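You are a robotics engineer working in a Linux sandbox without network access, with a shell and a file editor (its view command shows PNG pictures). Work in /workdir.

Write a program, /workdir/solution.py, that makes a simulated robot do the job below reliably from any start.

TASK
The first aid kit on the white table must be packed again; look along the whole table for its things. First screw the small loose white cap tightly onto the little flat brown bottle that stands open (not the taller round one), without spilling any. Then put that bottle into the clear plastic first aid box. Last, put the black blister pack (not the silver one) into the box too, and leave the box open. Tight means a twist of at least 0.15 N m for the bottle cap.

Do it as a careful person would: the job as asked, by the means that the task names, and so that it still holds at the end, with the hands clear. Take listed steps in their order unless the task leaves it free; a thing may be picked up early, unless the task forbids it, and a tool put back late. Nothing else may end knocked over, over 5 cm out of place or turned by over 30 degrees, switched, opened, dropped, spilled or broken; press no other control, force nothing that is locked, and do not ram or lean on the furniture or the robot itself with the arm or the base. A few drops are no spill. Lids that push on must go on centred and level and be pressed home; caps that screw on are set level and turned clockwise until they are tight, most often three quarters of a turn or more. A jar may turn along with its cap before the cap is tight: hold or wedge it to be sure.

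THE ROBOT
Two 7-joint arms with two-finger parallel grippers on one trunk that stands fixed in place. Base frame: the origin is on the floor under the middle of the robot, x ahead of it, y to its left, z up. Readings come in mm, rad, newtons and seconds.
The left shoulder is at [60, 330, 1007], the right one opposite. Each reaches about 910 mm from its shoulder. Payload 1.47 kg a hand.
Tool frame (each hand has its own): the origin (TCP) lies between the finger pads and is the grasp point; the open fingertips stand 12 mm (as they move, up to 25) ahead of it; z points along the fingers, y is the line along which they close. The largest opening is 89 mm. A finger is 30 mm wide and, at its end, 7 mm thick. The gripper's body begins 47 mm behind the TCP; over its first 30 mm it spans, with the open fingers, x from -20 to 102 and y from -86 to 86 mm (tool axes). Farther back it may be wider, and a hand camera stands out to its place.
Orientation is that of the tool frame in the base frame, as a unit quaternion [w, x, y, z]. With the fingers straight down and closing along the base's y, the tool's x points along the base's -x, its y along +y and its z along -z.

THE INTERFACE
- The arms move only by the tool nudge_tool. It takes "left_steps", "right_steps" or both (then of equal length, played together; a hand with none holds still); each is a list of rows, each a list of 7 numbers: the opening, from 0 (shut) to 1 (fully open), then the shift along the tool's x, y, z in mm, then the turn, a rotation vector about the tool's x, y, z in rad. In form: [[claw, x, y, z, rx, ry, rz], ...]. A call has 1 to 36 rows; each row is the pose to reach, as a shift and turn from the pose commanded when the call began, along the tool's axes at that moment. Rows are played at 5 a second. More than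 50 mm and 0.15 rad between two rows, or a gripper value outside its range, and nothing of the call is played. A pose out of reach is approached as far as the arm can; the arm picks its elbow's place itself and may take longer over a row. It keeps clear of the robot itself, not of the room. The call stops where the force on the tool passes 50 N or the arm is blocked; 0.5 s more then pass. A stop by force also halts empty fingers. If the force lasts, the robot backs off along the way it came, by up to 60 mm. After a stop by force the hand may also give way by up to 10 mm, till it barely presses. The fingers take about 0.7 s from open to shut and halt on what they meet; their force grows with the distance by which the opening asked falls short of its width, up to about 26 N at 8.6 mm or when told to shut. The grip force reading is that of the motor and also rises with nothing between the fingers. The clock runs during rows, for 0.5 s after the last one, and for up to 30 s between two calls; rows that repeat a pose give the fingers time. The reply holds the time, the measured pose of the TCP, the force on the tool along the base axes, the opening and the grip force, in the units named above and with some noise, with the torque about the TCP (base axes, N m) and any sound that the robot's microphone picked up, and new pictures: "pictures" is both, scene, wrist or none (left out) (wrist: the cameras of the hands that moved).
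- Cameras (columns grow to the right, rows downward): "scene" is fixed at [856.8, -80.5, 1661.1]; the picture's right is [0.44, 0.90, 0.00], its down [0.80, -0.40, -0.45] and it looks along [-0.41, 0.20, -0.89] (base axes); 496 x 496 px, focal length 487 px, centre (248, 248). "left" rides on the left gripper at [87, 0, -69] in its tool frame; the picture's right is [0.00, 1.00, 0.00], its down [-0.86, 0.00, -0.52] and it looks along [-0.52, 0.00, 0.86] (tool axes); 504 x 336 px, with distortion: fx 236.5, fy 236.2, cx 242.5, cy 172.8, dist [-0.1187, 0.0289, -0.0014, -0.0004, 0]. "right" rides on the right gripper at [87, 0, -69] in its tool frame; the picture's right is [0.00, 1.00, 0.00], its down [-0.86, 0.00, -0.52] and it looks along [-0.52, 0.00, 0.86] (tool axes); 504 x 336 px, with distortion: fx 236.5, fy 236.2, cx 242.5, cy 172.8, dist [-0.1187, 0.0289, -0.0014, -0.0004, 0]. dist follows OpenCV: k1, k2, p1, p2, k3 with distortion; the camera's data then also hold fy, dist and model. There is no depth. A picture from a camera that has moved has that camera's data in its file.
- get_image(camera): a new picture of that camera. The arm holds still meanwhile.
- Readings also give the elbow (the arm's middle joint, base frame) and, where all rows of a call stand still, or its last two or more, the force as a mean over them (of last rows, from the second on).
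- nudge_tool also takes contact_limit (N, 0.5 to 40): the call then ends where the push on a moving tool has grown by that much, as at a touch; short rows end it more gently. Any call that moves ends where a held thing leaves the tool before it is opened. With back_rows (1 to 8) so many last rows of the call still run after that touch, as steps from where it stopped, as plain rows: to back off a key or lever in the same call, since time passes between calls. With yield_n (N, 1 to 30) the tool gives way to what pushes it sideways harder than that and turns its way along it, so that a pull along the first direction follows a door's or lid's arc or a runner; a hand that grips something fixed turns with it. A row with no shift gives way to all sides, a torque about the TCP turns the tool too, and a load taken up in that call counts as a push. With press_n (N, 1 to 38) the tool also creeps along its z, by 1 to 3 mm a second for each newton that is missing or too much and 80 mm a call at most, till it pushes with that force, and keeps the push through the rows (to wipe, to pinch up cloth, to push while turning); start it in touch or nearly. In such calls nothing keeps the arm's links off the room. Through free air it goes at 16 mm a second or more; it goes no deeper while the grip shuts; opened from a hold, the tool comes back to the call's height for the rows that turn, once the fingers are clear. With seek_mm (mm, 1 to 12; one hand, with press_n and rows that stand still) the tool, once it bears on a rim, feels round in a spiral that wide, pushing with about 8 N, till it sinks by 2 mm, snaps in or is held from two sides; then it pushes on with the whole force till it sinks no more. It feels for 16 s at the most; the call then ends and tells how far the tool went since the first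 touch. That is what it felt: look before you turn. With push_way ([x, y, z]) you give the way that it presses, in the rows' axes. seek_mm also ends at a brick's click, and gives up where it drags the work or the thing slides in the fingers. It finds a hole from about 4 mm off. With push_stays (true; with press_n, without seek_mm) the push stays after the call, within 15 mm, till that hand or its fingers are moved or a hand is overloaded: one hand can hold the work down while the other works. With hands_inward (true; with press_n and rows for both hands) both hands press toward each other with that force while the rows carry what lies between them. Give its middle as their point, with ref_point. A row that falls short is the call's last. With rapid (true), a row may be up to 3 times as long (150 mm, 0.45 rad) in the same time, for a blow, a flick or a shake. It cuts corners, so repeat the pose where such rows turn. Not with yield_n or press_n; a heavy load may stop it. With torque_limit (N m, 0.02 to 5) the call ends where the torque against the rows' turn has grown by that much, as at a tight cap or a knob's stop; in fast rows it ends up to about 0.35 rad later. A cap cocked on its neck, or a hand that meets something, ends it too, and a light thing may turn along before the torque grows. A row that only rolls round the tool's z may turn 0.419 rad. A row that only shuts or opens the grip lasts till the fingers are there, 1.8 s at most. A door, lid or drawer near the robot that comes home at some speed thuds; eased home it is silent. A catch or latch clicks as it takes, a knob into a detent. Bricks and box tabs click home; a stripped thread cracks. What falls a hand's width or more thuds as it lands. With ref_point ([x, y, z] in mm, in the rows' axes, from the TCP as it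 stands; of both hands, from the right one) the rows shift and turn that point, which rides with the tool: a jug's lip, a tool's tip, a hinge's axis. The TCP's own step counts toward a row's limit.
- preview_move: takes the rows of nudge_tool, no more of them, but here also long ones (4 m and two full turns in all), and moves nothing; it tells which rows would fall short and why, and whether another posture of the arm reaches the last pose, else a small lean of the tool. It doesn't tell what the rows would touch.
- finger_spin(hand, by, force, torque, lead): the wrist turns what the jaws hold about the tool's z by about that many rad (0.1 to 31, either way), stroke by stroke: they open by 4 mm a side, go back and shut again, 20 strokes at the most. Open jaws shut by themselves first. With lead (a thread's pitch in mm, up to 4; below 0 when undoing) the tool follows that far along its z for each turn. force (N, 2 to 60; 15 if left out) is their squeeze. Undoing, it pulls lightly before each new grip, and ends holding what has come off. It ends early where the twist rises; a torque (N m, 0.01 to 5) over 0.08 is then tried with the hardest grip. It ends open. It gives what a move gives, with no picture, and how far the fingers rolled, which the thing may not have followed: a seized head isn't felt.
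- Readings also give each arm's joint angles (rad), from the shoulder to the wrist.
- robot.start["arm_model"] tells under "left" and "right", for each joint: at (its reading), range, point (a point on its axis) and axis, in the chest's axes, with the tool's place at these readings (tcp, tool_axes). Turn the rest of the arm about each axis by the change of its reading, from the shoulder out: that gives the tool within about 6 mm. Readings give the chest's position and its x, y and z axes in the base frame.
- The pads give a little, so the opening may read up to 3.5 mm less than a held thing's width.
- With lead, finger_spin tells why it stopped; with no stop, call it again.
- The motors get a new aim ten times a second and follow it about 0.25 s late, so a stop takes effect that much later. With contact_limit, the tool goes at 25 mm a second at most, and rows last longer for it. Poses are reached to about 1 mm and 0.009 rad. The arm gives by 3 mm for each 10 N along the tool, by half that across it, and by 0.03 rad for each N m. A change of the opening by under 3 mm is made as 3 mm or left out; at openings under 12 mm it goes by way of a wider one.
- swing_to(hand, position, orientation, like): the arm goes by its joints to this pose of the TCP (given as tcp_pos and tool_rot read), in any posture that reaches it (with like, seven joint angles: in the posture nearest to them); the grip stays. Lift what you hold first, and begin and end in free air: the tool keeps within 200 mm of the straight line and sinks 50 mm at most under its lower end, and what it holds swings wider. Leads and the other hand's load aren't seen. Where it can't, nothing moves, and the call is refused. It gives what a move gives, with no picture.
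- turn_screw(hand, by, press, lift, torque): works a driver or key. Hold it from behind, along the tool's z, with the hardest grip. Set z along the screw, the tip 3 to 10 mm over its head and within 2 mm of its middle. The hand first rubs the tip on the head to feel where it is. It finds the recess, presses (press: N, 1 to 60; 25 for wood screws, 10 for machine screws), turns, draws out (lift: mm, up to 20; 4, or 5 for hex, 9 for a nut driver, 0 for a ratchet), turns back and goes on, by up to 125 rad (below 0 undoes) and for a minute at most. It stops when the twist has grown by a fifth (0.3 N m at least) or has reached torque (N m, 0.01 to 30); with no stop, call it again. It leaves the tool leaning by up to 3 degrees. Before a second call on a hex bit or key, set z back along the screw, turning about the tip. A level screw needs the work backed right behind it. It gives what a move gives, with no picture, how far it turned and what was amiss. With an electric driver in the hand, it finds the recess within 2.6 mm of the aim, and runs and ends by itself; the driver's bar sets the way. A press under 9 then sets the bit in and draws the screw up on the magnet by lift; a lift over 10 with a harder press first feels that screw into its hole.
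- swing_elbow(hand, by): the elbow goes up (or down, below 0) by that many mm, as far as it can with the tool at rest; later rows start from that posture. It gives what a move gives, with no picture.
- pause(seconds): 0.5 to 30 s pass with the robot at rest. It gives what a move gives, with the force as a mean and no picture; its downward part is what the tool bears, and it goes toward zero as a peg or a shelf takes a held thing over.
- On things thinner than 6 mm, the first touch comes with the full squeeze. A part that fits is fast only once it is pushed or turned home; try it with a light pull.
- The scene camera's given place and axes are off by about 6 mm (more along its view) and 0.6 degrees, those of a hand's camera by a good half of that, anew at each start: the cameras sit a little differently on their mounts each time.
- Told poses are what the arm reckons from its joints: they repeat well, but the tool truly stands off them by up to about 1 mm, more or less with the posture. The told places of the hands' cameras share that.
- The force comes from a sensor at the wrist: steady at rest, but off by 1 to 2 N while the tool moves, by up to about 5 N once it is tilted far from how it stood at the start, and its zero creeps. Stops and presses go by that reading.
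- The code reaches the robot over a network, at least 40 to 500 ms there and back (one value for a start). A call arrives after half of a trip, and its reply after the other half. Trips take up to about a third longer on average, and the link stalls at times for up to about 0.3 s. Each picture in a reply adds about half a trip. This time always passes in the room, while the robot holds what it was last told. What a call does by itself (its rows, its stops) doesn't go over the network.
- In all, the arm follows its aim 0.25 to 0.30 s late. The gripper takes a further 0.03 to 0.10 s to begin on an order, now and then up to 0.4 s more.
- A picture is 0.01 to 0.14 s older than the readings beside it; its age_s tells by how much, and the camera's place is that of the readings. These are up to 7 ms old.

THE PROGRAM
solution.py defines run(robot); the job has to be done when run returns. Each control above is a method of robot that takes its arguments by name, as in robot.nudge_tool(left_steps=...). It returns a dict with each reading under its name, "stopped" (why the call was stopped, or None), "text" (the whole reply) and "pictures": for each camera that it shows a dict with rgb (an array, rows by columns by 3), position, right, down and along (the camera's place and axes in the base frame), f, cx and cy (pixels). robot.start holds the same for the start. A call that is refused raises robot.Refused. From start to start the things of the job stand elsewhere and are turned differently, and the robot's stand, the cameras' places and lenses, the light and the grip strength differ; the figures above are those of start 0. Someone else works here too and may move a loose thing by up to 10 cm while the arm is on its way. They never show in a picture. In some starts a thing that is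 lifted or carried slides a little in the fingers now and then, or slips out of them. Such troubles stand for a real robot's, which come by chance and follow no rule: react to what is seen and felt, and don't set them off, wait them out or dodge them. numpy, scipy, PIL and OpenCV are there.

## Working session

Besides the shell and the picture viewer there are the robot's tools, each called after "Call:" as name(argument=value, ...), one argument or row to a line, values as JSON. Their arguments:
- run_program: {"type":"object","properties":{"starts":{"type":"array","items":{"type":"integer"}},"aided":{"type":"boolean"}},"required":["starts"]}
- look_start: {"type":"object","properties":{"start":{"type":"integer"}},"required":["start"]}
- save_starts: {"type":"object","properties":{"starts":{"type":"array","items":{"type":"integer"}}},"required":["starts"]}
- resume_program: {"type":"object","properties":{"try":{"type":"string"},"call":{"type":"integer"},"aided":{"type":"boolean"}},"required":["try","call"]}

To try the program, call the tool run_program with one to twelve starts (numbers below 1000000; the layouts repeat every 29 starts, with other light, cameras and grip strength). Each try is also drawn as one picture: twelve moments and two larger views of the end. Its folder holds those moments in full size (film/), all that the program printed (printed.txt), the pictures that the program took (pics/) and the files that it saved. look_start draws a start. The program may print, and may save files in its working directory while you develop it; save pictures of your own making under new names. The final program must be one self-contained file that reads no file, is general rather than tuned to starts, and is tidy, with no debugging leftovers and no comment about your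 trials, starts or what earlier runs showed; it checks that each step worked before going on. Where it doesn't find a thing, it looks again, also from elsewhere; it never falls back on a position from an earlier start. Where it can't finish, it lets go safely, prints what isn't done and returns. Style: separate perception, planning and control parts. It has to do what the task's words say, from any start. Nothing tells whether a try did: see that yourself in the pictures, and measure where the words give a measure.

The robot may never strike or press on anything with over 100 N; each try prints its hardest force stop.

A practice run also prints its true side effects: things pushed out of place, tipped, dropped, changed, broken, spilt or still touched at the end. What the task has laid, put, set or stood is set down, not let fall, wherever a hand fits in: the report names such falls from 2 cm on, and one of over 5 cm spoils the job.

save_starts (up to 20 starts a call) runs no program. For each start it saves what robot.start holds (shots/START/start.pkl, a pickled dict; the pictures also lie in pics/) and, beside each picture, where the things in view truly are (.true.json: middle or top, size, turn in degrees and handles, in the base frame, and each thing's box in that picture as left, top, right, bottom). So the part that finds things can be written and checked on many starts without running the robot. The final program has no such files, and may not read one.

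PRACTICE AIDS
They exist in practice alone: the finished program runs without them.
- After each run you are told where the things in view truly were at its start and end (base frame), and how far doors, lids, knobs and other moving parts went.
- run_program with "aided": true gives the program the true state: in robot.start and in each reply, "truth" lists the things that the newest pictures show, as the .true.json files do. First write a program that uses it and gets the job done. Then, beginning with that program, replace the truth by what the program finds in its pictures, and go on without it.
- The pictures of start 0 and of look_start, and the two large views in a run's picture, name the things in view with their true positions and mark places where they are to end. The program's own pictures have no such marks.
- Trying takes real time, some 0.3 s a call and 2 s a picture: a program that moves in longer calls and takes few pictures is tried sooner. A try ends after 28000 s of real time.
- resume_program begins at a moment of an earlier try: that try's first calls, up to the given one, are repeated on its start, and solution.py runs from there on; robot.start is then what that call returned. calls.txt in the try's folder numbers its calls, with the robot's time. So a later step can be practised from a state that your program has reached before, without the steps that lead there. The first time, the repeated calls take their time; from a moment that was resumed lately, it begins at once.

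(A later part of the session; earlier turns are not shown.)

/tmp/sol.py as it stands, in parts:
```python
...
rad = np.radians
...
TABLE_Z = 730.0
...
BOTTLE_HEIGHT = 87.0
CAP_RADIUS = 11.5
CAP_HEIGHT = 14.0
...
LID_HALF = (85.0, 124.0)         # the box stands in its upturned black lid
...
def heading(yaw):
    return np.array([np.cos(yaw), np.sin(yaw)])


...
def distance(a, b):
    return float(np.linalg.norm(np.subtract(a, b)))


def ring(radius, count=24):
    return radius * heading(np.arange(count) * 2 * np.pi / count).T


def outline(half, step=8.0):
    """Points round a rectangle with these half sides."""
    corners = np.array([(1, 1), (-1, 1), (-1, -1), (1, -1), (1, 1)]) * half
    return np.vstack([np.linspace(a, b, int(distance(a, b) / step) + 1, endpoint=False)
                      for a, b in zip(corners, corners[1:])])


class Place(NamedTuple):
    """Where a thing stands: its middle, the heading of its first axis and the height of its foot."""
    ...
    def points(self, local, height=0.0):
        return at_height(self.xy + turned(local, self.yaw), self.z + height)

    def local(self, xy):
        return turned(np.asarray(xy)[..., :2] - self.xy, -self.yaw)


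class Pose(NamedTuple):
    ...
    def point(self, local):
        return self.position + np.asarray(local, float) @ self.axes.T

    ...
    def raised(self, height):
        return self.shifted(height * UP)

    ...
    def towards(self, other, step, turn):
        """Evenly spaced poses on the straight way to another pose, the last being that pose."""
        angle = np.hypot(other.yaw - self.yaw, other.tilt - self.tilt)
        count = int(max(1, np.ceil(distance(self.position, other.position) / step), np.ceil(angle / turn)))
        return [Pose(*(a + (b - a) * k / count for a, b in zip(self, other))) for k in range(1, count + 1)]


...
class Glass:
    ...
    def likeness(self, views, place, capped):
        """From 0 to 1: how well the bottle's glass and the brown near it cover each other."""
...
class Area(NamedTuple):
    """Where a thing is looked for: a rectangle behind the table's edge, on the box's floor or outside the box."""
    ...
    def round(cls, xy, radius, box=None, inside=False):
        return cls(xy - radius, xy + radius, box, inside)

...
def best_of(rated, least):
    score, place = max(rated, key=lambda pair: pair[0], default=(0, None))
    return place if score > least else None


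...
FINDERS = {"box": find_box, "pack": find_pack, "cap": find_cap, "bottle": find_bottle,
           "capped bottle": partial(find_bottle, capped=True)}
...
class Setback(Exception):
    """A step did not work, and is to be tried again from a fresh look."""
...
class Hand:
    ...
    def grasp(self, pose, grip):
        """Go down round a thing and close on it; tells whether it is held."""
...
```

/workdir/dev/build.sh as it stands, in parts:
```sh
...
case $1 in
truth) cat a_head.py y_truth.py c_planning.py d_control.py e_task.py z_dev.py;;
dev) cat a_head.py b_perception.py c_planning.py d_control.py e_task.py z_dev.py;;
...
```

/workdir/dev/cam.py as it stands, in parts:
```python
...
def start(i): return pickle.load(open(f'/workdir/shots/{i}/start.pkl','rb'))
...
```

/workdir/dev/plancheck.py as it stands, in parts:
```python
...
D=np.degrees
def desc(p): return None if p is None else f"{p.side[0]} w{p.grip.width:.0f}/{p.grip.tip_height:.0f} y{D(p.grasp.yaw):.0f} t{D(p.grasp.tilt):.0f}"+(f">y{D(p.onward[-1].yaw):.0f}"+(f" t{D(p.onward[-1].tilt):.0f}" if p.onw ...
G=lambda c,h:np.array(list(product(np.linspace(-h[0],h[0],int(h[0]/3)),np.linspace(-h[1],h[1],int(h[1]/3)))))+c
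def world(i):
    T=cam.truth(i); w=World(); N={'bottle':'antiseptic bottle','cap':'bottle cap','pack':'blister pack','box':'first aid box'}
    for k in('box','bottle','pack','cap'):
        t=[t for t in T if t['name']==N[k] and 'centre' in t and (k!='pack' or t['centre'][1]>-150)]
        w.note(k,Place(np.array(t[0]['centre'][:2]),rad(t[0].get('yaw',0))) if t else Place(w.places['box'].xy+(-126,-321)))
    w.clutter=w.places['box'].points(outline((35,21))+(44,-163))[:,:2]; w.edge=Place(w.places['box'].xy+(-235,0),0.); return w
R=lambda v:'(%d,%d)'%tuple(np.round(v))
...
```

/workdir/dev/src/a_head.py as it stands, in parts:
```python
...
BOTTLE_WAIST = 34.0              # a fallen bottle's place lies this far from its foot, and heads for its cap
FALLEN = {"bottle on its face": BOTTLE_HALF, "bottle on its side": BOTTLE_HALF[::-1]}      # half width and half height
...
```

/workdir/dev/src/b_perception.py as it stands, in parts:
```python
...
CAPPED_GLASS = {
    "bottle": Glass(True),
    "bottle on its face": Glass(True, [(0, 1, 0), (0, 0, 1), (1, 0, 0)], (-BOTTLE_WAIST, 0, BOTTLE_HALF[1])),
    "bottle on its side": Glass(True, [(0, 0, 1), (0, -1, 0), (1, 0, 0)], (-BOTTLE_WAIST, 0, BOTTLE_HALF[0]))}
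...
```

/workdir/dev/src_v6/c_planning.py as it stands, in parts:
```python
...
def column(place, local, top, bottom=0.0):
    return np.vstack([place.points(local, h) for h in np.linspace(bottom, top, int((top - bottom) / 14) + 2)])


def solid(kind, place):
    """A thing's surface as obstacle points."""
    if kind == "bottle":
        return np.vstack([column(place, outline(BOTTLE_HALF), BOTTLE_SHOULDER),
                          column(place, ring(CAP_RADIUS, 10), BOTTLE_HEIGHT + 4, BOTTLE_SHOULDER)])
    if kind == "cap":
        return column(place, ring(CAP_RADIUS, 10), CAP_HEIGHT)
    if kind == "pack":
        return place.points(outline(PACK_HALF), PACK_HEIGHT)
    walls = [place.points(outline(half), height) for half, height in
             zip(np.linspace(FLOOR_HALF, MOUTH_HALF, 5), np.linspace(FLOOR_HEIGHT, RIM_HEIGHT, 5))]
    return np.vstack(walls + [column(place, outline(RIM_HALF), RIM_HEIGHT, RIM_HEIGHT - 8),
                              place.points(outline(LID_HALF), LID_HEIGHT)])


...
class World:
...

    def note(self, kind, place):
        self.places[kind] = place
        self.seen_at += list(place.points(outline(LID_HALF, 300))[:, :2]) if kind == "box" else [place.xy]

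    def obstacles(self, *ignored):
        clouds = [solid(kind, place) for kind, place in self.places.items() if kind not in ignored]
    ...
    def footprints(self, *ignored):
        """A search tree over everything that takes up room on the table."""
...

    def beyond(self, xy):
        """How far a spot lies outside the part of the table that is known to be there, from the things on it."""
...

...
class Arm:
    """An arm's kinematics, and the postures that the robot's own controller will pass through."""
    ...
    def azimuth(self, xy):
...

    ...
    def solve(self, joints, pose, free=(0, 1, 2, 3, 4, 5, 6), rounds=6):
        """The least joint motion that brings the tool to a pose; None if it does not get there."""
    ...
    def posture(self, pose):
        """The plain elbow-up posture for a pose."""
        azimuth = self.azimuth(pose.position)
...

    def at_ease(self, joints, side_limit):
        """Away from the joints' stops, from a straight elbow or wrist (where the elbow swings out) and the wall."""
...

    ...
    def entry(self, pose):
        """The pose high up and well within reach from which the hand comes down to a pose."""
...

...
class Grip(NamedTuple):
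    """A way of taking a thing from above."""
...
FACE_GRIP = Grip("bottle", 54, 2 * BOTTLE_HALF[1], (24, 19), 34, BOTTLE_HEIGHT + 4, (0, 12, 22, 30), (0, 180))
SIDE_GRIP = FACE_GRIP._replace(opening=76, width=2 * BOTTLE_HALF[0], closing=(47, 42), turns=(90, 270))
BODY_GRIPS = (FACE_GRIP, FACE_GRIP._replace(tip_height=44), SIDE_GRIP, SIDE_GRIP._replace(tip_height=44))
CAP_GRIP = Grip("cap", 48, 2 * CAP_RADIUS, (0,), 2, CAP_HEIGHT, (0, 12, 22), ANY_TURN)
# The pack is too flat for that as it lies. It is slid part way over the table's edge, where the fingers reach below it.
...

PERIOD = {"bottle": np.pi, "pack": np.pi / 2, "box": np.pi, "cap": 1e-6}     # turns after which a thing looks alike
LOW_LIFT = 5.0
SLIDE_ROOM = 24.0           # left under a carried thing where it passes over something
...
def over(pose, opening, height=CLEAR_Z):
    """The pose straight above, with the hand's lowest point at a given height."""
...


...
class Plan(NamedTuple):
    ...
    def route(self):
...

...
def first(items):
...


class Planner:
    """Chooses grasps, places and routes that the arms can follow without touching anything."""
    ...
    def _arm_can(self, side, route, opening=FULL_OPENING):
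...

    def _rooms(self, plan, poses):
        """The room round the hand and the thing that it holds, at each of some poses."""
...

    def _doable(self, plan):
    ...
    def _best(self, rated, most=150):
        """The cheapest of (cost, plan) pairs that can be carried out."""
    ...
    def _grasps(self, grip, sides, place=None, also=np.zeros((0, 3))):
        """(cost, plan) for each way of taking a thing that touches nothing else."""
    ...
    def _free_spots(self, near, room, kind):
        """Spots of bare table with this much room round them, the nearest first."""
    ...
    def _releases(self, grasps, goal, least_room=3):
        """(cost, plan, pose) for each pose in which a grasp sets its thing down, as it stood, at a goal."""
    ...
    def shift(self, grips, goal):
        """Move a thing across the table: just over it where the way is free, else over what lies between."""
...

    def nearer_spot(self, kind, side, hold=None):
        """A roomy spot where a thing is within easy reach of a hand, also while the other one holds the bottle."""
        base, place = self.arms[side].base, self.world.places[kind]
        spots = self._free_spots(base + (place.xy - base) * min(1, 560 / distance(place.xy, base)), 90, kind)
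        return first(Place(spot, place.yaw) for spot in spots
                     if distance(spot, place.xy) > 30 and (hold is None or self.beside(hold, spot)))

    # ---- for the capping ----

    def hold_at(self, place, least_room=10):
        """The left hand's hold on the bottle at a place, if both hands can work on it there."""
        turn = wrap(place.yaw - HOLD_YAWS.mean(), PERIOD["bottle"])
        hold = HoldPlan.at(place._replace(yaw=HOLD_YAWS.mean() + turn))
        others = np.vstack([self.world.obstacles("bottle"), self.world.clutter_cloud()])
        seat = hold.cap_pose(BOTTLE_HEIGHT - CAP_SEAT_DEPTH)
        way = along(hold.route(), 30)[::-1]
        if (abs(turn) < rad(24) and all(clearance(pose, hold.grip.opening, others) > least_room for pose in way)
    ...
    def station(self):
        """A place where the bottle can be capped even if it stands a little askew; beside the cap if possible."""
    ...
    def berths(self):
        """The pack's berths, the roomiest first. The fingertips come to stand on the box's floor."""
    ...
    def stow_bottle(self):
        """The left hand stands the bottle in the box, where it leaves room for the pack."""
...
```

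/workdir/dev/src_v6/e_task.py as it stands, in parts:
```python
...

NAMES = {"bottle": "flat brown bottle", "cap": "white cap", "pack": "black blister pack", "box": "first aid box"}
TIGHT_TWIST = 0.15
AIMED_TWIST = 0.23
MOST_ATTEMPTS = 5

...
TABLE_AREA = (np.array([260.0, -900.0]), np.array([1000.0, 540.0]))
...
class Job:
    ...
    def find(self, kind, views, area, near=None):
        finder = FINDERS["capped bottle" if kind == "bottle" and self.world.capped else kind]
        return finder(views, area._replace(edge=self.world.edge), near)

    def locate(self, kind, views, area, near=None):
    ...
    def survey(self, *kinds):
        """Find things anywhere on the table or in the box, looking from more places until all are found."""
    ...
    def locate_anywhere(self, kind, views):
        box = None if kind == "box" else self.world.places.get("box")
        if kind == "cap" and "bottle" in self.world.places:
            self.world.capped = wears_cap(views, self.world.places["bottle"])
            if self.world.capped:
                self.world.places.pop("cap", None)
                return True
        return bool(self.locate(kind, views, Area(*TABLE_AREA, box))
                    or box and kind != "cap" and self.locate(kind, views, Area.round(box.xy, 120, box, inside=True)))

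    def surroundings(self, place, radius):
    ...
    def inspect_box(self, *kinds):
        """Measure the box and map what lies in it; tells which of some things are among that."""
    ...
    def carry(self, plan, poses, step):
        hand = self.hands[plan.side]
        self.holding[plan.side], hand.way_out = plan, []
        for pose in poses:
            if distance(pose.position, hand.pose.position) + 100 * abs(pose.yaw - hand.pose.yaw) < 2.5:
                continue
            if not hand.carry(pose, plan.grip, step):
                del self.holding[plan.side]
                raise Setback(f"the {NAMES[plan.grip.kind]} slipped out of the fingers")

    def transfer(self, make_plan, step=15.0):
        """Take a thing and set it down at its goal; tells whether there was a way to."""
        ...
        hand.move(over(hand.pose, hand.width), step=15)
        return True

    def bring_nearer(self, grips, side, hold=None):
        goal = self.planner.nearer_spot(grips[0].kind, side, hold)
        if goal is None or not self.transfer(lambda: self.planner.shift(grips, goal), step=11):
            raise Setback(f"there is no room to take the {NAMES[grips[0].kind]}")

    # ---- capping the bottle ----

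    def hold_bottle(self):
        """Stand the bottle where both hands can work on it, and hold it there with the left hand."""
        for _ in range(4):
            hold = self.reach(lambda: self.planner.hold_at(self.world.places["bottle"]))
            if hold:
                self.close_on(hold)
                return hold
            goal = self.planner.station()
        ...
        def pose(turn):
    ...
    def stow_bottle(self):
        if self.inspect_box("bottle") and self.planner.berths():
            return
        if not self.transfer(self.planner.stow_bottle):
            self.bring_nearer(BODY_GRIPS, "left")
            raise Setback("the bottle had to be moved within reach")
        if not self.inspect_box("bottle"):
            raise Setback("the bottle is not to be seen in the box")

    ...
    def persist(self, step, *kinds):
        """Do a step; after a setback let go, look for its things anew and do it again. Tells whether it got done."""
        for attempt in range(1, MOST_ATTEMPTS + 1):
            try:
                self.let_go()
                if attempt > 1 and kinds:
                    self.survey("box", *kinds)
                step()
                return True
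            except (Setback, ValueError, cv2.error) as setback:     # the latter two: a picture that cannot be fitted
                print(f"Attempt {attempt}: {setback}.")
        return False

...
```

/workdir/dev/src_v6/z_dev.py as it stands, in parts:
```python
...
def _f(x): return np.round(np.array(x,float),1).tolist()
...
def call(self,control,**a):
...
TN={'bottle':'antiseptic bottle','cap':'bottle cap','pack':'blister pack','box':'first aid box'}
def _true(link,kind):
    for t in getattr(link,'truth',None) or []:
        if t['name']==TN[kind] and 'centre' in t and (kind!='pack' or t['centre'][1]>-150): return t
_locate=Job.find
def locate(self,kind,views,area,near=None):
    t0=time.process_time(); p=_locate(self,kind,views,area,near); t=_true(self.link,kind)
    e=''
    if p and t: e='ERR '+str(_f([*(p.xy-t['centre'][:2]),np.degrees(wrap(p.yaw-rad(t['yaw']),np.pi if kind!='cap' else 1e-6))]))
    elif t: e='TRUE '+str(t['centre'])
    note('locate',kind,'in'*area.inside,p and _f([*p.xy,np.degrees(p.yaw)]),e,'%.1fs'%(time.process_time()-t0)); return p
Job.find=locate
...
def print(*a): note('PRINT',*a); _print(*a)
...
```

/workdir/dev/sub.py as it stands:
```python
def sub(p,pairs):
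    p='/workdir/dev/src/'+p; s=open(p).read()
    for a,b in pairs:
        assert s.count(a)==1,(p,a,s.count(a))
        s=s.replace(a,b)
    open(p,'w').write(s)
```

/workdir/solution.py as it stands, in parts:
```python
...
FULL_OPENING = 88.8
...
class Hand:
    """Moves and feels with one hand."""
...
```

View /workdir/v/a.png

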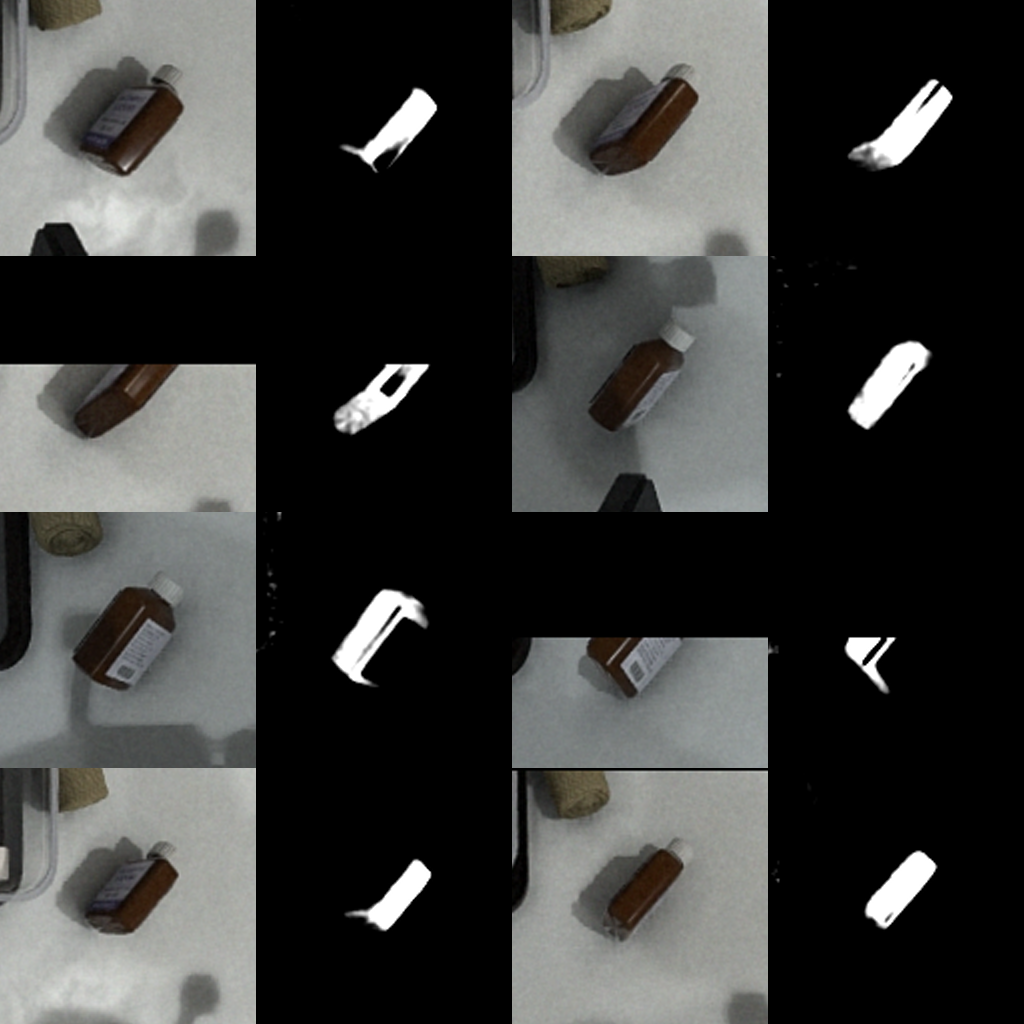

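```bash
cd /workdir/dev; cat > /tmp/ed2.py <<'EOF'
import sys; sys.path.insert(0,'/workdir/dev')
from sub import sub
sub('c_planning.py',[
("""    if kind == "cap":
        return column(place, ring(CAP_RADIUS, 10), CAP_HEIGHT)
""","""    if kind in FALLEN:
        half_length, (half_width, half_height) = BOTTLE_HEIGHT / 2 + 2, FALLEN[kind]
        return column(place, outline((half_length, half_width)) + (half_length - BOTTLE_WAIST, 0), 2 * half_height)
    if kind == "cap":
        return column(place, ring(CAP_RADIUS, 10), CAP_HEIGHT)
"""),
("""    def note(self, kind, place):
        self.places[kind] = place
""","""    def note(self, kind, place):
        if kind in CAPPED_GLASS:
            self.places = {other: known for other, known in self.places.items() if other not in CAPPED_GLASS}
        self.places[kind] = place
"""),
("""CAP_GRIP = Grip("cap",""","""FALLEN_GRIPS = {kind: grip._replace(kind=kind, tip_height=3, top=2 * FALLEN[kind][1], turns=(0, 180))
                for kind, grip in zip(FALLEN, (SIDE_GRIP, FACE_GRIP))}
CAP_GRIP = Grip("cap","""),
("""PERIOD = {"bottle": np.pi, "pack": np.pi / 2, "box": np.pi, "cap": 1e-6}     # turns after which a thing looks alike
""","""# The turns after which a thing looks alike.
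PERIOD = {"bottle": np.pi, "pack": np.pi / 2, "box": np.pi, "cap": 1e-6, **dict.fromkeys(FALLEN, 2 * np.pi)}
"""),
("""    # ---- for the capping ----
""","""    # ---- for a fallen bottle ----

    def stand_up(self, kind, place=None):
        \"\"\"A hand takes the bottle, leaning over its cap, and tips it onto its foot by a quarter turn.\"\"\"
        rated, lift = [], 34.0
        for cost, plan in self._grasps(FALLEN_GRIPS[kind]._replace(tilts=(50, 56), turns=(180,)), self.arms, place):
            foot = (plan.place.points((-BOTTLE_WAIST, 0), FALLEN[kind][1]) - plan.grasp.position) @ plan.grasp.axes
            tipped = plan.grasp._replace(tilt=plan.grasp.tilt - np.pi / 2)
            release = tipped.raised(TABLE_Z - tipped.point(foot)[2])
            if min(self._rooms(plan, [plan.grasp, release])) > 8 and self.world.beyond(release.point(foot)[:2]) < 60:
                rated.append((cost, plan._replace(lift=lift, onward=(tipped.raised(lift), release), goal=plan.place)))
        return self._best(rated)

    def make_room_to_stand(self, kind):
        \"\"\"Move the bottle to a roomy spot, and turn it so that a hand can tip it there.\"\"\"
        goals = (Place(spot, self.arms["left"].azimuth(spot) + turn)
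                 for spot in self._free_spots(self.world.places[kind].xy, 80, kind)[::4]
                 for turn in rad([90, -90, 135, -135]))
        roomy = (goal for goal in goals
                 if all(self.stand_up(kind, goal._replace(yaw=goal.yaw + turn)) for turn in rad([-5, 5])))
        return first(self.shift([FALLEN_GRIPS[kind]], goal) for goal in islice(roomy, 8))

    # ---- for the capping ----
"""),
])
sub('e_task.py',[
("""NAMES = {"bottle": "flat brown bottle", "cap": "white cap", "pack": "black blister pack", "box": "first aid box"}
""","""NAMES = {"bottle": "flat brown bottle", "cap": "white cap", "pack": "black blister pack", "box": "first aid box",
         **dict.fromkeys(FALLEN, "fallen bottle")}
"""),
("MOST_ATTEMPTS = 5","MOST_ATTEMPTS = 6"),
("""        finder = FINDERS["capped bottle" if kind == "bottle" and self.world.capped else kind]
""","""        finder = CAPPED_GLASS[kind].find if self.world.capped and kind in CAPPED_GLASS else FINDERS[kind]
"""),
("""        return bool(self.locate(kind, views, Area(*TABLE_AREA, box))
                    or box and kind != "cap" and self.locate(kind, views, Area.round(box.xy, 120, box, inside=True)))
""","""        areas = [Area(*TABLE_AREA, box)] + ([Area.round(box.xy, 120, box, inside=True)] if box and kind != "cap" else [])
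        if kind == "bottle" and self.world.capped:
            return any(self.locate_capped_bottle(views, area) for area in areas)
        return any(self.locate(kind, views, area) for area in areas)

    def locate_capped_bottle(self, views, area):
        \"\"\"Find the bottle, which may stand or have fallen over.\"\"\"
        found = best_of([(glass.likeness(views, place), (kind, place)) for kind, glass in CAPPED_GLASS.items()
                         if (place := self.find(kind, views, area))], 0)
        if found:
            self.world.note(*found)
        return found
"""),
("""            if distance(pose.position, hand.pose.position) + 100 * abs(pose.yaw - hand.pose.yaw) < 2.5:
                continue
""","""            if len(hand.pose.towards(pose, 2.5, 0.025)) == 1:
                continue
"""),
("""    # ---- capping the bottle ----
""","""    def stand_bottle_up(self):
        \"\"\"Stand the bottle up again if it has fallen over; where it lies too cramped for that, move it first.\"\"\"
        for _ in range(4):
            kind = first(kind for kind in FALLEN if kind in self.world.places)
            if kind is None:
                return
            if self.transfer(lambda: self.planner.stand_up(kind), step=11):
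                self.survey("bottle")
            elif not self.transfer(lambda: self.planner.make_room_to_stand(kind), step=11):
                break
        raise Setback("there is no way to stand the fallen bottle up")

    # ---- capping the bottle ----
"""),
("""        if self.inspect_box("bottle") and self.planner.berths():
            return
        if not self.transfer(self.planner.stow_bottle):
            self.bring_nearer""","""        \"\"\"Stand the bottle in the box; one that has slipped into it is taken up again and set down properly.\"\"\"
        inside = self.inspect_box("bottle")
        if not self.transfer(self.planner.stow_bottle) and not (inside and self.planner.berths()):
            self.bring_nearer"""),
("""                    self.survey("box", *kinds)
""","""                    self.survey("box", *kinds)
                    self.stand_bottle_up()
"""),
])
EOF
python3 /tmp/ed2.py; ./build.sh final /tmp/sol.py; awk 'length>120{print FILENAME": "FNR}' src/*.py
cat > p/t35.py <<'EOF'
import time
import sys; A=sys.argv[1:]; sys.argv=sys.argv[:1]; sys.path[:0]=['/workdir/dev']
from plancheck import *
rng=np.random.default_rng(int(A[0])); n=0
S=cam.start(0); arms={s:Arm(S,s) for s in('left','right')}
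for trial in range(int(A[1])):
    w=world(int(rng.integers(29))); box=w.places['box']; del w.places['cap']; kind=list(FALLEN)[trial%2]; w.capped=True
    w.contents=box.points(np.vstack([G((-47,-81),(13,21)),G((-42,6),(14,35)),G((0,77),(55,18))]))[:,:2]
    while True:
        p=Place(box.xy+rng.uniform((-200,-330),(80,-60)),rng.uniform(-3.14,3.14)); pts=solid(kind,p); loc=box.local(pts)
        if np.min(np.max(np.abs(loc)-LID_HALF,axis=1))>1 and w.footprints('bottle').query(pts[:,:2])[0].min()>2 and w.footprints('bottle').query(p.xy)[0]>20 and np.min(np.max(np.abs(loc)-LID_HALF,axis=1))<110: break
    w.note(kind,p); P=Planner(arms,w); out=['box',R(box.xy),kind[-4:],R(p.xy-box.xy),round(D(p.yaw)),'gap',round(w.footprints(kind).query(pts[:,:2])[0].min())]; t0=time.time()
    q=P.stand_up(kind); out+=['| S',desc(q)]
    if not q:
        m=P.make_room_to_stand(kind); out+=['| M',desc(m)]
        if m: out+=[R(m.goal.xy),round(D(m.goal.yaw))]; w.note(kind,m.goal); q=P.stand_up(kind); out+=['| S',desc(q)]
    if q:
        r=q.route(); out+=['exit',P._arm_can(q.side,r+[arms[q.side].entry(r[-1])],q.grip.opening)]
    n+=bool(q); print('OK ' if q else 'BAD',*out,'%.0fs'%(time.time()-t0),flush=True)
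print(n,'of',A[1])
EOF
export OMP_NUM_THREADS=1 OPENBLAS_NUM_THREADS=1; (timeout 500 python3 p/t35.py 1 20 >/tmp/a.txt & timeout 500 python3 p/t35.py 2 20 > /tmp/b.txt; wait); cat /tmp/a.txt /tmp/b.txt
```

```text
src/e_task.py: 72
src/y_truth.py: 13
src/z_dev.py: 12
src/z_dev.py: 19
src/z_dev.py: 23
src/z_dev.py: 26
src/z_dev.py: 36
src/z_dev.py: 38
OK  box (736,211) face (-113,-216) 118 gap 44 | S None | M l w52/3 y-62 t0>y-75 n2 (578,25) 105 | S l w52/3 y-75 t56>y-75 t-34 n2 exit False 1s
OK  box (786,211) side (-85,-182) -170 gap 37 | S None | M l w28/3 y10 t22>y61 n2 (611,29) -119 | S l w28/3 y61 t50>y61 t-40 n2 exit True 1s
OK  box (736,211) face (-49,-241) 104 gap 47 | S None | M r w52/3 y-76 t0>y-82 n2 (612,-90) 98 | S r w52/3 y-82 t50>y-82 t-40 n2 exit True 1s
OK  box (736,211) side (-115,-208) -132 gap 51 | S None | M r w28/3 y48 t0>y-79 n2 (576,-12) 101 | S r w28/3 y-79 t50>y-79 t-40 n2 exit True 1s
OK  box (736,211) face (-143,-259) 90 gap 84 | S None | M r w52/3 y90 t0>y55 n2 (593,-48) 55 | S l w52/3 y-125 t50>y-125 t-40 n2 exit True 0s
OK  box (736,211) side (-121,-199) 173 gap 64 | S None | M l w28/3 y-7 t0>y55 n2 (585,-33) -125 | S l w28/3 y55 t50>y55 t-40 n2 exit True 1s
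OK  box (736,211) face (-155,-68) 6 gap 12 | S None | M l w52/3 y6 t0>y-110 n2 (566,143) -110 | S l w52/3 y70 t50>y70 t-40 n2 exit True 0s
OK  box (736,211) side (-168,-162) 100 gap 76 | S l w28/3 y-80 t50>y-80 t-40 n2 exit True 0s
BAD box (786,261) face (11,-290) 115 gap 44 | S None | M None 8s
OK  box (786,211) side (-121,-272) 50 gap 95 | S None | M r w28/3 y50 t0>y55 n2 (605,-46) 55 | S l w28/3 y-125 t50>y-125 t-40 n2 exit True 2s
OK  box (736,261) face (-193,-148) 151 gap 70 | S r w52/3 y-29 t56>y-29 t-34 n2 exit True 0s
OK  box (736,211) side (-131,-123) -104 gap 26 | S None | M r w28/3 y76 t22>y-73 n2 (575,58) 107 | S l w28/3 y-73 t50>y-73 t-40 n2 exit False 0s
OK  box (736,211) face (-182,-107) -121 gap 59 | S l w52/3 y59 t50>y59 t-40 n2 exit True 0s
BAD box (736,261) side (-95,-244) 69 gap 61 | S None | M r w28/3 y69 t0>y59 n2 (596,2) 59 | S None 0s
OK  box (736,211) face (27,-238) 16 gap 15 | S None | M r w52/3 y16 t22>y98 n2 (628,-102) 98 | S r w52/3 y-82 t50>y-82 t-40 n2 exit True 2s
BAD box (686,211) side (-145,-61) -92 gap 39 | S None | M None 1s
OK  box (636,211) face (-180,-260) 95 gap 107 | S l w52/3 y-85 t50>y-85 t-40 n2 exit True 0s
BAD box (686,211) side (-82,-150) -16 gap 11 | S None | M None 1s
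OK  box (736,211) face (-74,-231) -140 gap 63 | S None | M r w52/3 y40 t0>y55 n2 (602,-50) -125 | S l w52/3 y55 t50>y55 t-40 n2 exit True 1s
OK  box (786,211) side (-143,-253) -67 gap 110 | S r w28/3 y113 t50>y113 t-40 n2 exit True 0s
16 of 20
OK  box (736,261) face (-185,-256) 57 gap 108 | S l w52/3 y-123 t50>y-123 t-40 n2 exit True 0s
OK  box (686,211) side (-148,-237) 4 gap 94 | S None | M r w28/3 y4 t0>y98 n2 (538,-26) 98 | S r w28/3 y-82 t50>y-82 t-40 n2 exit True 0s
OK  box (736,261) face (17,-244) 153 gap 25 | S None | M l w52/3 y-27 t22>y60 n2 (618,2) -120 | S l w52/3 y60 t50>y60 t-40 n2 exit True 2s
OK  box (736,211) side (-86,-191) 34 gap 23 | S None | M r w28/3 y34 t0>y105 n2 (575,35) 105 | S l w28/3 y-75 t56>y-75 t-34 n2 exit False 1s
OK  box (736,211) face (-105,-189) -102 gap 33 | S None | M l w52/3 y-102 t0>y104 n2 (571,22) 104 | S l w52/3 y-76 t56>y-76 t-34 n2 exit False 0s
OK  box (736,211) side (-152,-281) 37 gap 115 | S None | M r w28/3 y37 t0>y53 n2 (584,-70) 53 | S l w28/3 y-127 t50>y-127 t-40 n2 exit True 0s
OK  box (636,211) face (-194,-105) -144 gap 69 | S None | M l w52/3 y36 t0>y60 n2 (442,106) -120 | S l w52/3 y60 t50>y60 t-40 n2 exit True 0s
BAD box (736,211) side (-74,-198) 43 gap 24 | S None | M r w28/3 y43 t0>y104 n2 (587,13) 104 | S None 0s
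OK  box (686,211) face (-137,-144) 20 gap 3 | S None | M l w52/3 y-160 t0>y-75 n3 (519,67) 105 | S l w52/3 y-75 t50>y-75 t-40 n2 exit True 0s
OK  box (786,211) side (-188,-250) 154 gap 144 | S r w28/3 y-26 t56>y-26 t-34 n2 exit True 0s
OK  box (686,211) face (-196,-250) -176 gap 126 | S l w52/3 y4 t50>y4 t-40 n2 exit False 0s
BAD box (686,211) side (75,-210) -65 gap 3 | S None | M None 3s
OK  box (736,211) face (-91,-231) 8 gap 52 | S None | M r w52/3 y8 t0>y54 n2 (585,-50) 54 | S l w52/3 y-126 t50>y-126 t-40 n2 exit True 1s
OK  box (686,261) side (-77,-248) 41 gap 53 | S None | M r w28/3 y41 t0>y56 n2 (579,-17) 56 | S l w28/3 y-124 t50>y-124 t-40 n2 exit True 0s
OK  box (736,211) face (-141,-178) 97 gap 39 | S None | M l w52/3 y-83 t0>y-77 n2 (565,18) 103 | S l w52/3 y-77 t56>y-77 t-34 n2 exit False 0s
OK  box (786,211) side (-26,-226) -19 gap 39 | S None | M l w28/3 y-19 t22>y-119 n2 (610,30) -119 | S l w28/3 y61 t50>y61 t-40 n2 exit True 3s
OK  box (786,211) face (-46,-252) -142 gap 54 | S None | M r w52/3 y38 t12>y-83 n2 (620,-101) 97 | S r w52/3 y-83 t50>y-83 t-40 n2 exit True 3s
OK  box (736,211) side (-199,-85) 61 gap 75 | S None | M l w28/3 y61 t0>y-113 n2 (537,126) -113 | S l w28/3 y67 t50>y67 t-40 n2 exit True 0s
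OK  box (736,211) face (-128,-204) 115 gap 48 | S None | M l w52/3 y-65 t0>y-75 n2 (578,37) 105 | S l w52/3 y-75 t56>y-75 t-34 n2 exit False 1s
OK  box (686,211) side (-167,-69) 160 gap 47 | S None | M l w28/3 y-20 t0>y-69 n2 (519,127) 111 | S l w28/3 y-69 t50>y-69 t-40 n2 exit True 0s
18 of 20
```

```bash
cd /workdir/dev; cat > p/t36.py <<'EOF'
import time
import sys; sys.argv=sys.argv[:1]; sys.path[:0]=['/workdir/dev']
from plancheck import *
S=cam.start(0); arms={s:Arm(S,s) for s in('left','right')}
print(arms['left'].limits.round(2).tolist())
def mk(bx,kind,xy,yaw):
    for i in range(29):
        w=world(i)
        if distance(w.places['box'].xy,bx)<3: break
    box=w.places['box']; del w.places['cap']; w.capped=True; w.note(kind,Place(box.xy+xy,rad(yaw))); return w,Planner(arms,w)
F,Sd=FALLEN
for c in [((786,261),F,(11,-290),115),((686,211),Sd,(-145,-61),-92),((686,211),Sd,(-82,-150),-16),((686,211),Sd,(75,-210),-65)]:
    w,P=mk(*c); kind=c[1]; G_=P._grasps(FALLEN_GRIPS[kind],arms)
    print(c,[(desc(p),P._doable(p)) for _,p in G_], np.min(w.seen_at,0),np.max(w.seen_at,0))
    goals = (Place(spot, arms["left"].azimuth(spot) + turn) for spot in P._free_spots(w.places[kind].xy, 80, kind)[::4] for turn in rad([90, -90, 135, -135]))
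    roomy = list(islice((goal for goal in goals if all(P.stand_up(kind, goal._replace(yaw=goal.yaw + turn)) for turn in rad([-5, 5]))),12))
    print([(R(g.xy),round(D(g.yaw)),len(list(P._releases(G_,g))),bool(P.shift([FALLEN_GRIPS[kind]],g))) for g in roomy])
w,P=mk((736,211),F,(578-736,25-211),105); q=P.stand_up(F); a=arms[q.side]; r=q.route(); r=[a.entry(r[0])]+r+[a.entry(r[-1])]; j=a.posture(r[0])
for s,e in zip(r,r[1:]):
    for p in s.towards(e,40,.2): j=a.solve(j,p)
    print(p.position.round(),round(D(p.tilt)),j.round(2),a.at_ease(j,505))
EOF
python3 p/t36.py
```

```text
[[-3.05, 3.05], [-2.02, 2.06], [-3.05, 3.05], [-0.05, 3.16], [-3.05, 3.05], [-1.66, 3.11], [-3.05, 3.05]]
((786, 261), 'bottle on its face', (11, -290), 115) [('l w52/3 y-65 t22', False), ('l w52/3 y-65 t30', False)] [589. -60.] [873.15115249 478.        ]
[('(632,1)', 60, 4, False), ('(632,1)', -120, 4, False), ('(617,1)', 59, 4, False), ('(617,1)', -121, 4, False), ('(602,-14)', 58, 4, False), ('(602,-14)', -122, 4, False), ('(602,31)', -119, 4, False), ('(602,46)', -118, 4, False), ('(587,-14)', 57, 4, False), ('(587,-14)', -123, 4, False), ('(602,61)', -116, 4, False), ('(587,31)', 60, 4, False)]
((686, 211), 'bottle on its side', (-145, -61), -92) [] [ 525. -110.] [773.15115249 336.46456875]
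[('(511,135)', -113, 0, False), ('(511,135)', 112, 0, False), ('(511,90)', -118, 0, False), ('(511,90)', 107, 0, False), ('(511,75)', 106, 0, False), ('(511,60)', 104, 0, False), ('(496,60)', -122, 0, False), ('(496,60)', 103, 0, False), ('(511,30)', 101, 0, False), ('(526,0)', 100, 0, False), ('(526,0)', -170, 0, False), ('(481,45)', -124, 0, False)]
((686, 211), 'bottle on its side', (-82, -150), -16) [] [ 525. -110.] [773.15115249 336.46456875]
[('(529,31)', 102, 0, False), ('(589,-44)', -125, 0, False), ('(574,-59)', -127, 0, False), ('(574,-59)', 98, 0, False), ('(559,-59)', 52, 0, False), ('(559,-59)', -128, 0, False), ('(559,-59)', 97, 0, False), ('(499,46)', -123, 0, False), ('(499,46)', 102, 0, False), ('(604,-74)', 98, 0, False), ('(499,16)', -126, 0, False), ('(499,16)', 99, 0, False)]
((686, 211), 'bottle on its side', (75, -210), -65) [('l w28/3 y-65 t12', False), ('l w28/3 y-65 t22', True)] [ 525. -110.] [773.15115249 336.46456875]
[('(596,-44)', -125, 4, False), ('(611,-104)', 97, 2, False), ('(581,-74)', 52, 4, False), ('(581,-74)', -128, 4, False), ('(581,-74)', 97, 4, False), ('(641,-134)', 96, 0, False), ('(551,1)', 101, 4, False), ('(551,1)', -169, 4, False), ('(596,-119)', 95, 2, False), ('(626,-134)', 96, 0, False), ('(551,-74)', 51, 4, False), ('(551,-74)', -129, 4, False)]
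[574.  39. 878.] 56 [ 0.3   0.35  0.02  2.08  1.54  0.76 -2.24] True
[574.  39. 790.] 56 [ 0.28  0.56  0.04  2.03  1.69  0.76 -2.47] True
[574.  39. 758.] 56 [ 0.28  0.64  0.04  2.    1.74  0.77 -2.54] True
[574.  39. 792.] 56 [ 0.28  0.55  0.04  2.03  1.69  0.76 -2.46] True
[574.  39. 792.] -34 [ 0.9   1.13 -0.52  0.92  0.07  1.61 -0.77] True
[574.  39. 778.] -34 [ 0.9   1.15 -0.51  0.92  0.08  1.59 -0.76] True
[574.  39. 878.] -34 [ 0.89  1.06 -0.54  0.8   0.05  1.79 -0.81] True
[565.  44. 980.] -34 [ 0.78  1.11 -0.54  0.37  0.04  2.13 -0.87] False
```

```bash
cd /workdir/dev; cat > /tmp/ed3.py <<'EOF'
import sys; sys.path.insert(0,'/workdir/dev')
from sub import sub
sub('c_planning.py',[
("""        rated, lift = [], 34.0
        for cost, plan in self._grasps(FALLEN_GRIPS[kind]._replace(tilts=(50, 56), turns=(180,)), self.arms, place):
""","""        rated, lift = [], 34.0
        for cost, plan in self._grasps(FALLEN_GRIPS[kind]._replace(tilts=(50, 56), turns=(180,)), self.arms, place):
"""),
("""            if min(self._rooms(plan, [plan.grasp, release])) > 8 and self.world.beyond(release.point(foot)[:2]) < 60:
                rated.append((cost, plan._replace(lift=lift, onward=(tipped.raised(lift), release), goal=plan.place)))
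        return self._best(rated)
""","""            plan = plan._replace(lift=lift, onward=(tipped.raised(lift), release), goal=plan.place)
            if (min(self._rooms(plan, [plan.grasp, release])) > 8
                    and self._arm_can(plan.side, [*plan.route(), self.arms[plan.side].entry(release)])):
                rated.append((cost, plan))
        return self._best(rated)
"""),
("""                 if all(self.stand_up(kind, goal._replace(yaw=goal.yaw + turn)) for turn in rad([-5, 5])))
        return first(self.shift([FALLEN_GRIPS[kind]], goal) for goal in islice(roomy, 8))
""","""                 if all(self.stand_up(kind, goal._replace(yaw=goal.yaw + turn)) for turn in rad([0, -6, 6])))
        grip = FALLEN_GRIPS[kind]
        return first(self.shift([grip, grip._replace(tip_height=grip.top / 2 - 5)], goal) for goal in islice(roomy, 12))
"""),
])
EOF
python3 /tmp/ed3.py; ./build.sh final /tmp/sol.py
cat > p/t35.py <<'EOF'
import time
import sys; A=sys.argv[1:]; sys.argv=sys.argv[:1]; sys.path[:0]=['/workdir/dev']
from plancheck import *
rng=np.random.default_rng(int(A[0])); n=0; N=0
S=cam.start(0); arms={s:Arm(S,s) for s in('left','right')}
for i in range(int(A[0]),29,2):
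  w=world(i); box=w.places['box']; P=Planner(arms,w); w.note('bottle',P.station()); del w.places['cap']; w.capped=True
  w.contents=box.points(np.vstack([G((-47,-81),(13,21)),G((-42,6),(14,35)),G((0,77),(55,18))]))[:,:2]
  b=P.stow_bottle(); foot=b.onward[1].position[:2]; seen=list(w.seen_at)
  for trial in range(4):
    kind=list(FALLEN)[trial%2]; w.seen_at=list(seen)
    while True:
        yaw=rng.uniform(-3.14,3.14); p=Place(foot+heading(yaw)*rng.uniform(10,50)+rng.normal(0,12,2),yaw); pts=solid(kind,p); loc=box.local(pts); F=w.footprints(*CAPPED_GLASS)
        if np.min(np.max(np.abs(loc)-LID_HALF,axis=1))>1 and F.query(pts[:,:2])[0].min()>2 and F.query(p.xy)[0]>20: break
    w.note(kind,p); out=[i,'box',R(box.xy),'foot',R(foot-box.xy),kind[-4:],R(p.xy-box.xy),round(D(p.yaw)),'gap',round(w.footprints(kind).query(pts[:,:2])[0].min())]; t0=time.time()
    q=P.stand_up(kind); out+=['| S',desc(q)]
    if not q:
        m=P.make_room_to_stand(kind); out+=['| M',desc(m)]
        if m: out+=[R(m.goal.xy),round(D(m.goal.yaw))]; w.note(kind,m.goal); q=P.stand_up(kind); out+=['| S',desc(q)]
    n+=bool(q); N+=1
    if not q or time.time()-t0>10: print('OK ' if q else 'BAD',*out,'%.0fs'%(time.time()-t0),flush=True)
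print(n,'of',N)
EOF
export OMP_NUM_THREADS=1 OPENBLAS_NUM_THREADS=1; (timeout 550 python3 p/t35.py 0 >/tmp/a.txt & timeout 550 python3 p/t35.py 1 > /tmp/b.txt; wait); cat /tmp/a.txt /tmp/b.txt
```

```text
BAD 0 box (736,211) foot (-116,-193) face (-118,-139) 113 gap 12 | S None | M None 4s
BAD 4 box (636,211) foot (-107,-189) face (-52,-175) -5 gap 5 | S None | M None 3s
BAD 8 box (786,211) foot (-128,-175) face (-118,-177) -49 gap 35 | S None | M None 8s
57 of 60
BAD 7 box (686,211) foot (-111,-189) side (-125,-129) 110 gap 26 | S None | M None 3s
BAD 17 box (786,211) foot (-118,-175) side (-72,-180) -38 gap 24 | S None | M None 5s
54 of 56
```

```bash
cd /workdir/dev; python3 - <<'EOF'
from sub import sub
sub('e_task.py',[
("""        areas = [Area(*TABLE_AREA, box)] + ([Area.round(box.xy, 120, box, inside=True)] if box and kind != "cap" else [])
""","""        areas = [Area(*TABLE_AREA, box)]
        if box and kind != "cap":
            areas.append(Area.round(box.xy, 120, box, inside=True))
""")])
sub('z_dev.py',[
("if t['name']==TN[kind] and","if t['name']==TN[kind.split()[0]] and"),
("    note('locate',kind,'in'*area.inside,","    if kind in CAPPED_GLASS and self.world.capped and p: e+=' L%.2f'%CAPPED_GLASS[kind].likeness(views,p)\n    note('locate',kind,'in'*area.inside,"),
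])
EOF
cat > src/x_drop.py <<'EOF'


# ---- practice only: topple the capped bottle once, to exercise the recovery ----
_carry=Hand.carry; DROP=[1]
def carry(self,pose,grip,step):
    if DROP and grip.kind=='bottle' and pose.position[2]-self.pose.position[2]>60:
        DROP.pop(); rng=np.random.default_rng(int(abs(self.link.robot.start['left_tcp_pos'][0])*1000+self.link.readings['t']*10))
        start=self.pose; up=start.raised(rng.uniform(35,70)); _carry(self,up,grip,step)
        a=rng.uniform(0,2*np.pi); r=np.array([np.cos(a),np.sin(a),0])*rng.uniform(.45,.6)
        k=f'{self.side}_steps'; o=self.opening/FULL_OPENING
        self.link.call('nudge_tool',pictures='none',**{k:[[o,0,0,0,*(r*i/6)] for i in range(1,7)]+[[o,0,0,0,*r]]*2+[[min(1,o+.5),0,0,0,*r]]*5})
        self.link.call('nudge_tool',pictures='none',**{k:[[min(1,o+.5),0,0,-8*i,*(-r*i/6)] for i in range(1,7)]})
        self.opening=FULL_OPENING*min(1,o+.5); note('DROPPED',_f(r*57)); return False
    return _carry(self,pose,grip,step)
Hand.carry=carry
EOF
./build.sh dev; cat src/x_drop.py >> /workdir/solution.py; python3 -m py_compile /workdir/solution.py
```

```text
(no output)
```

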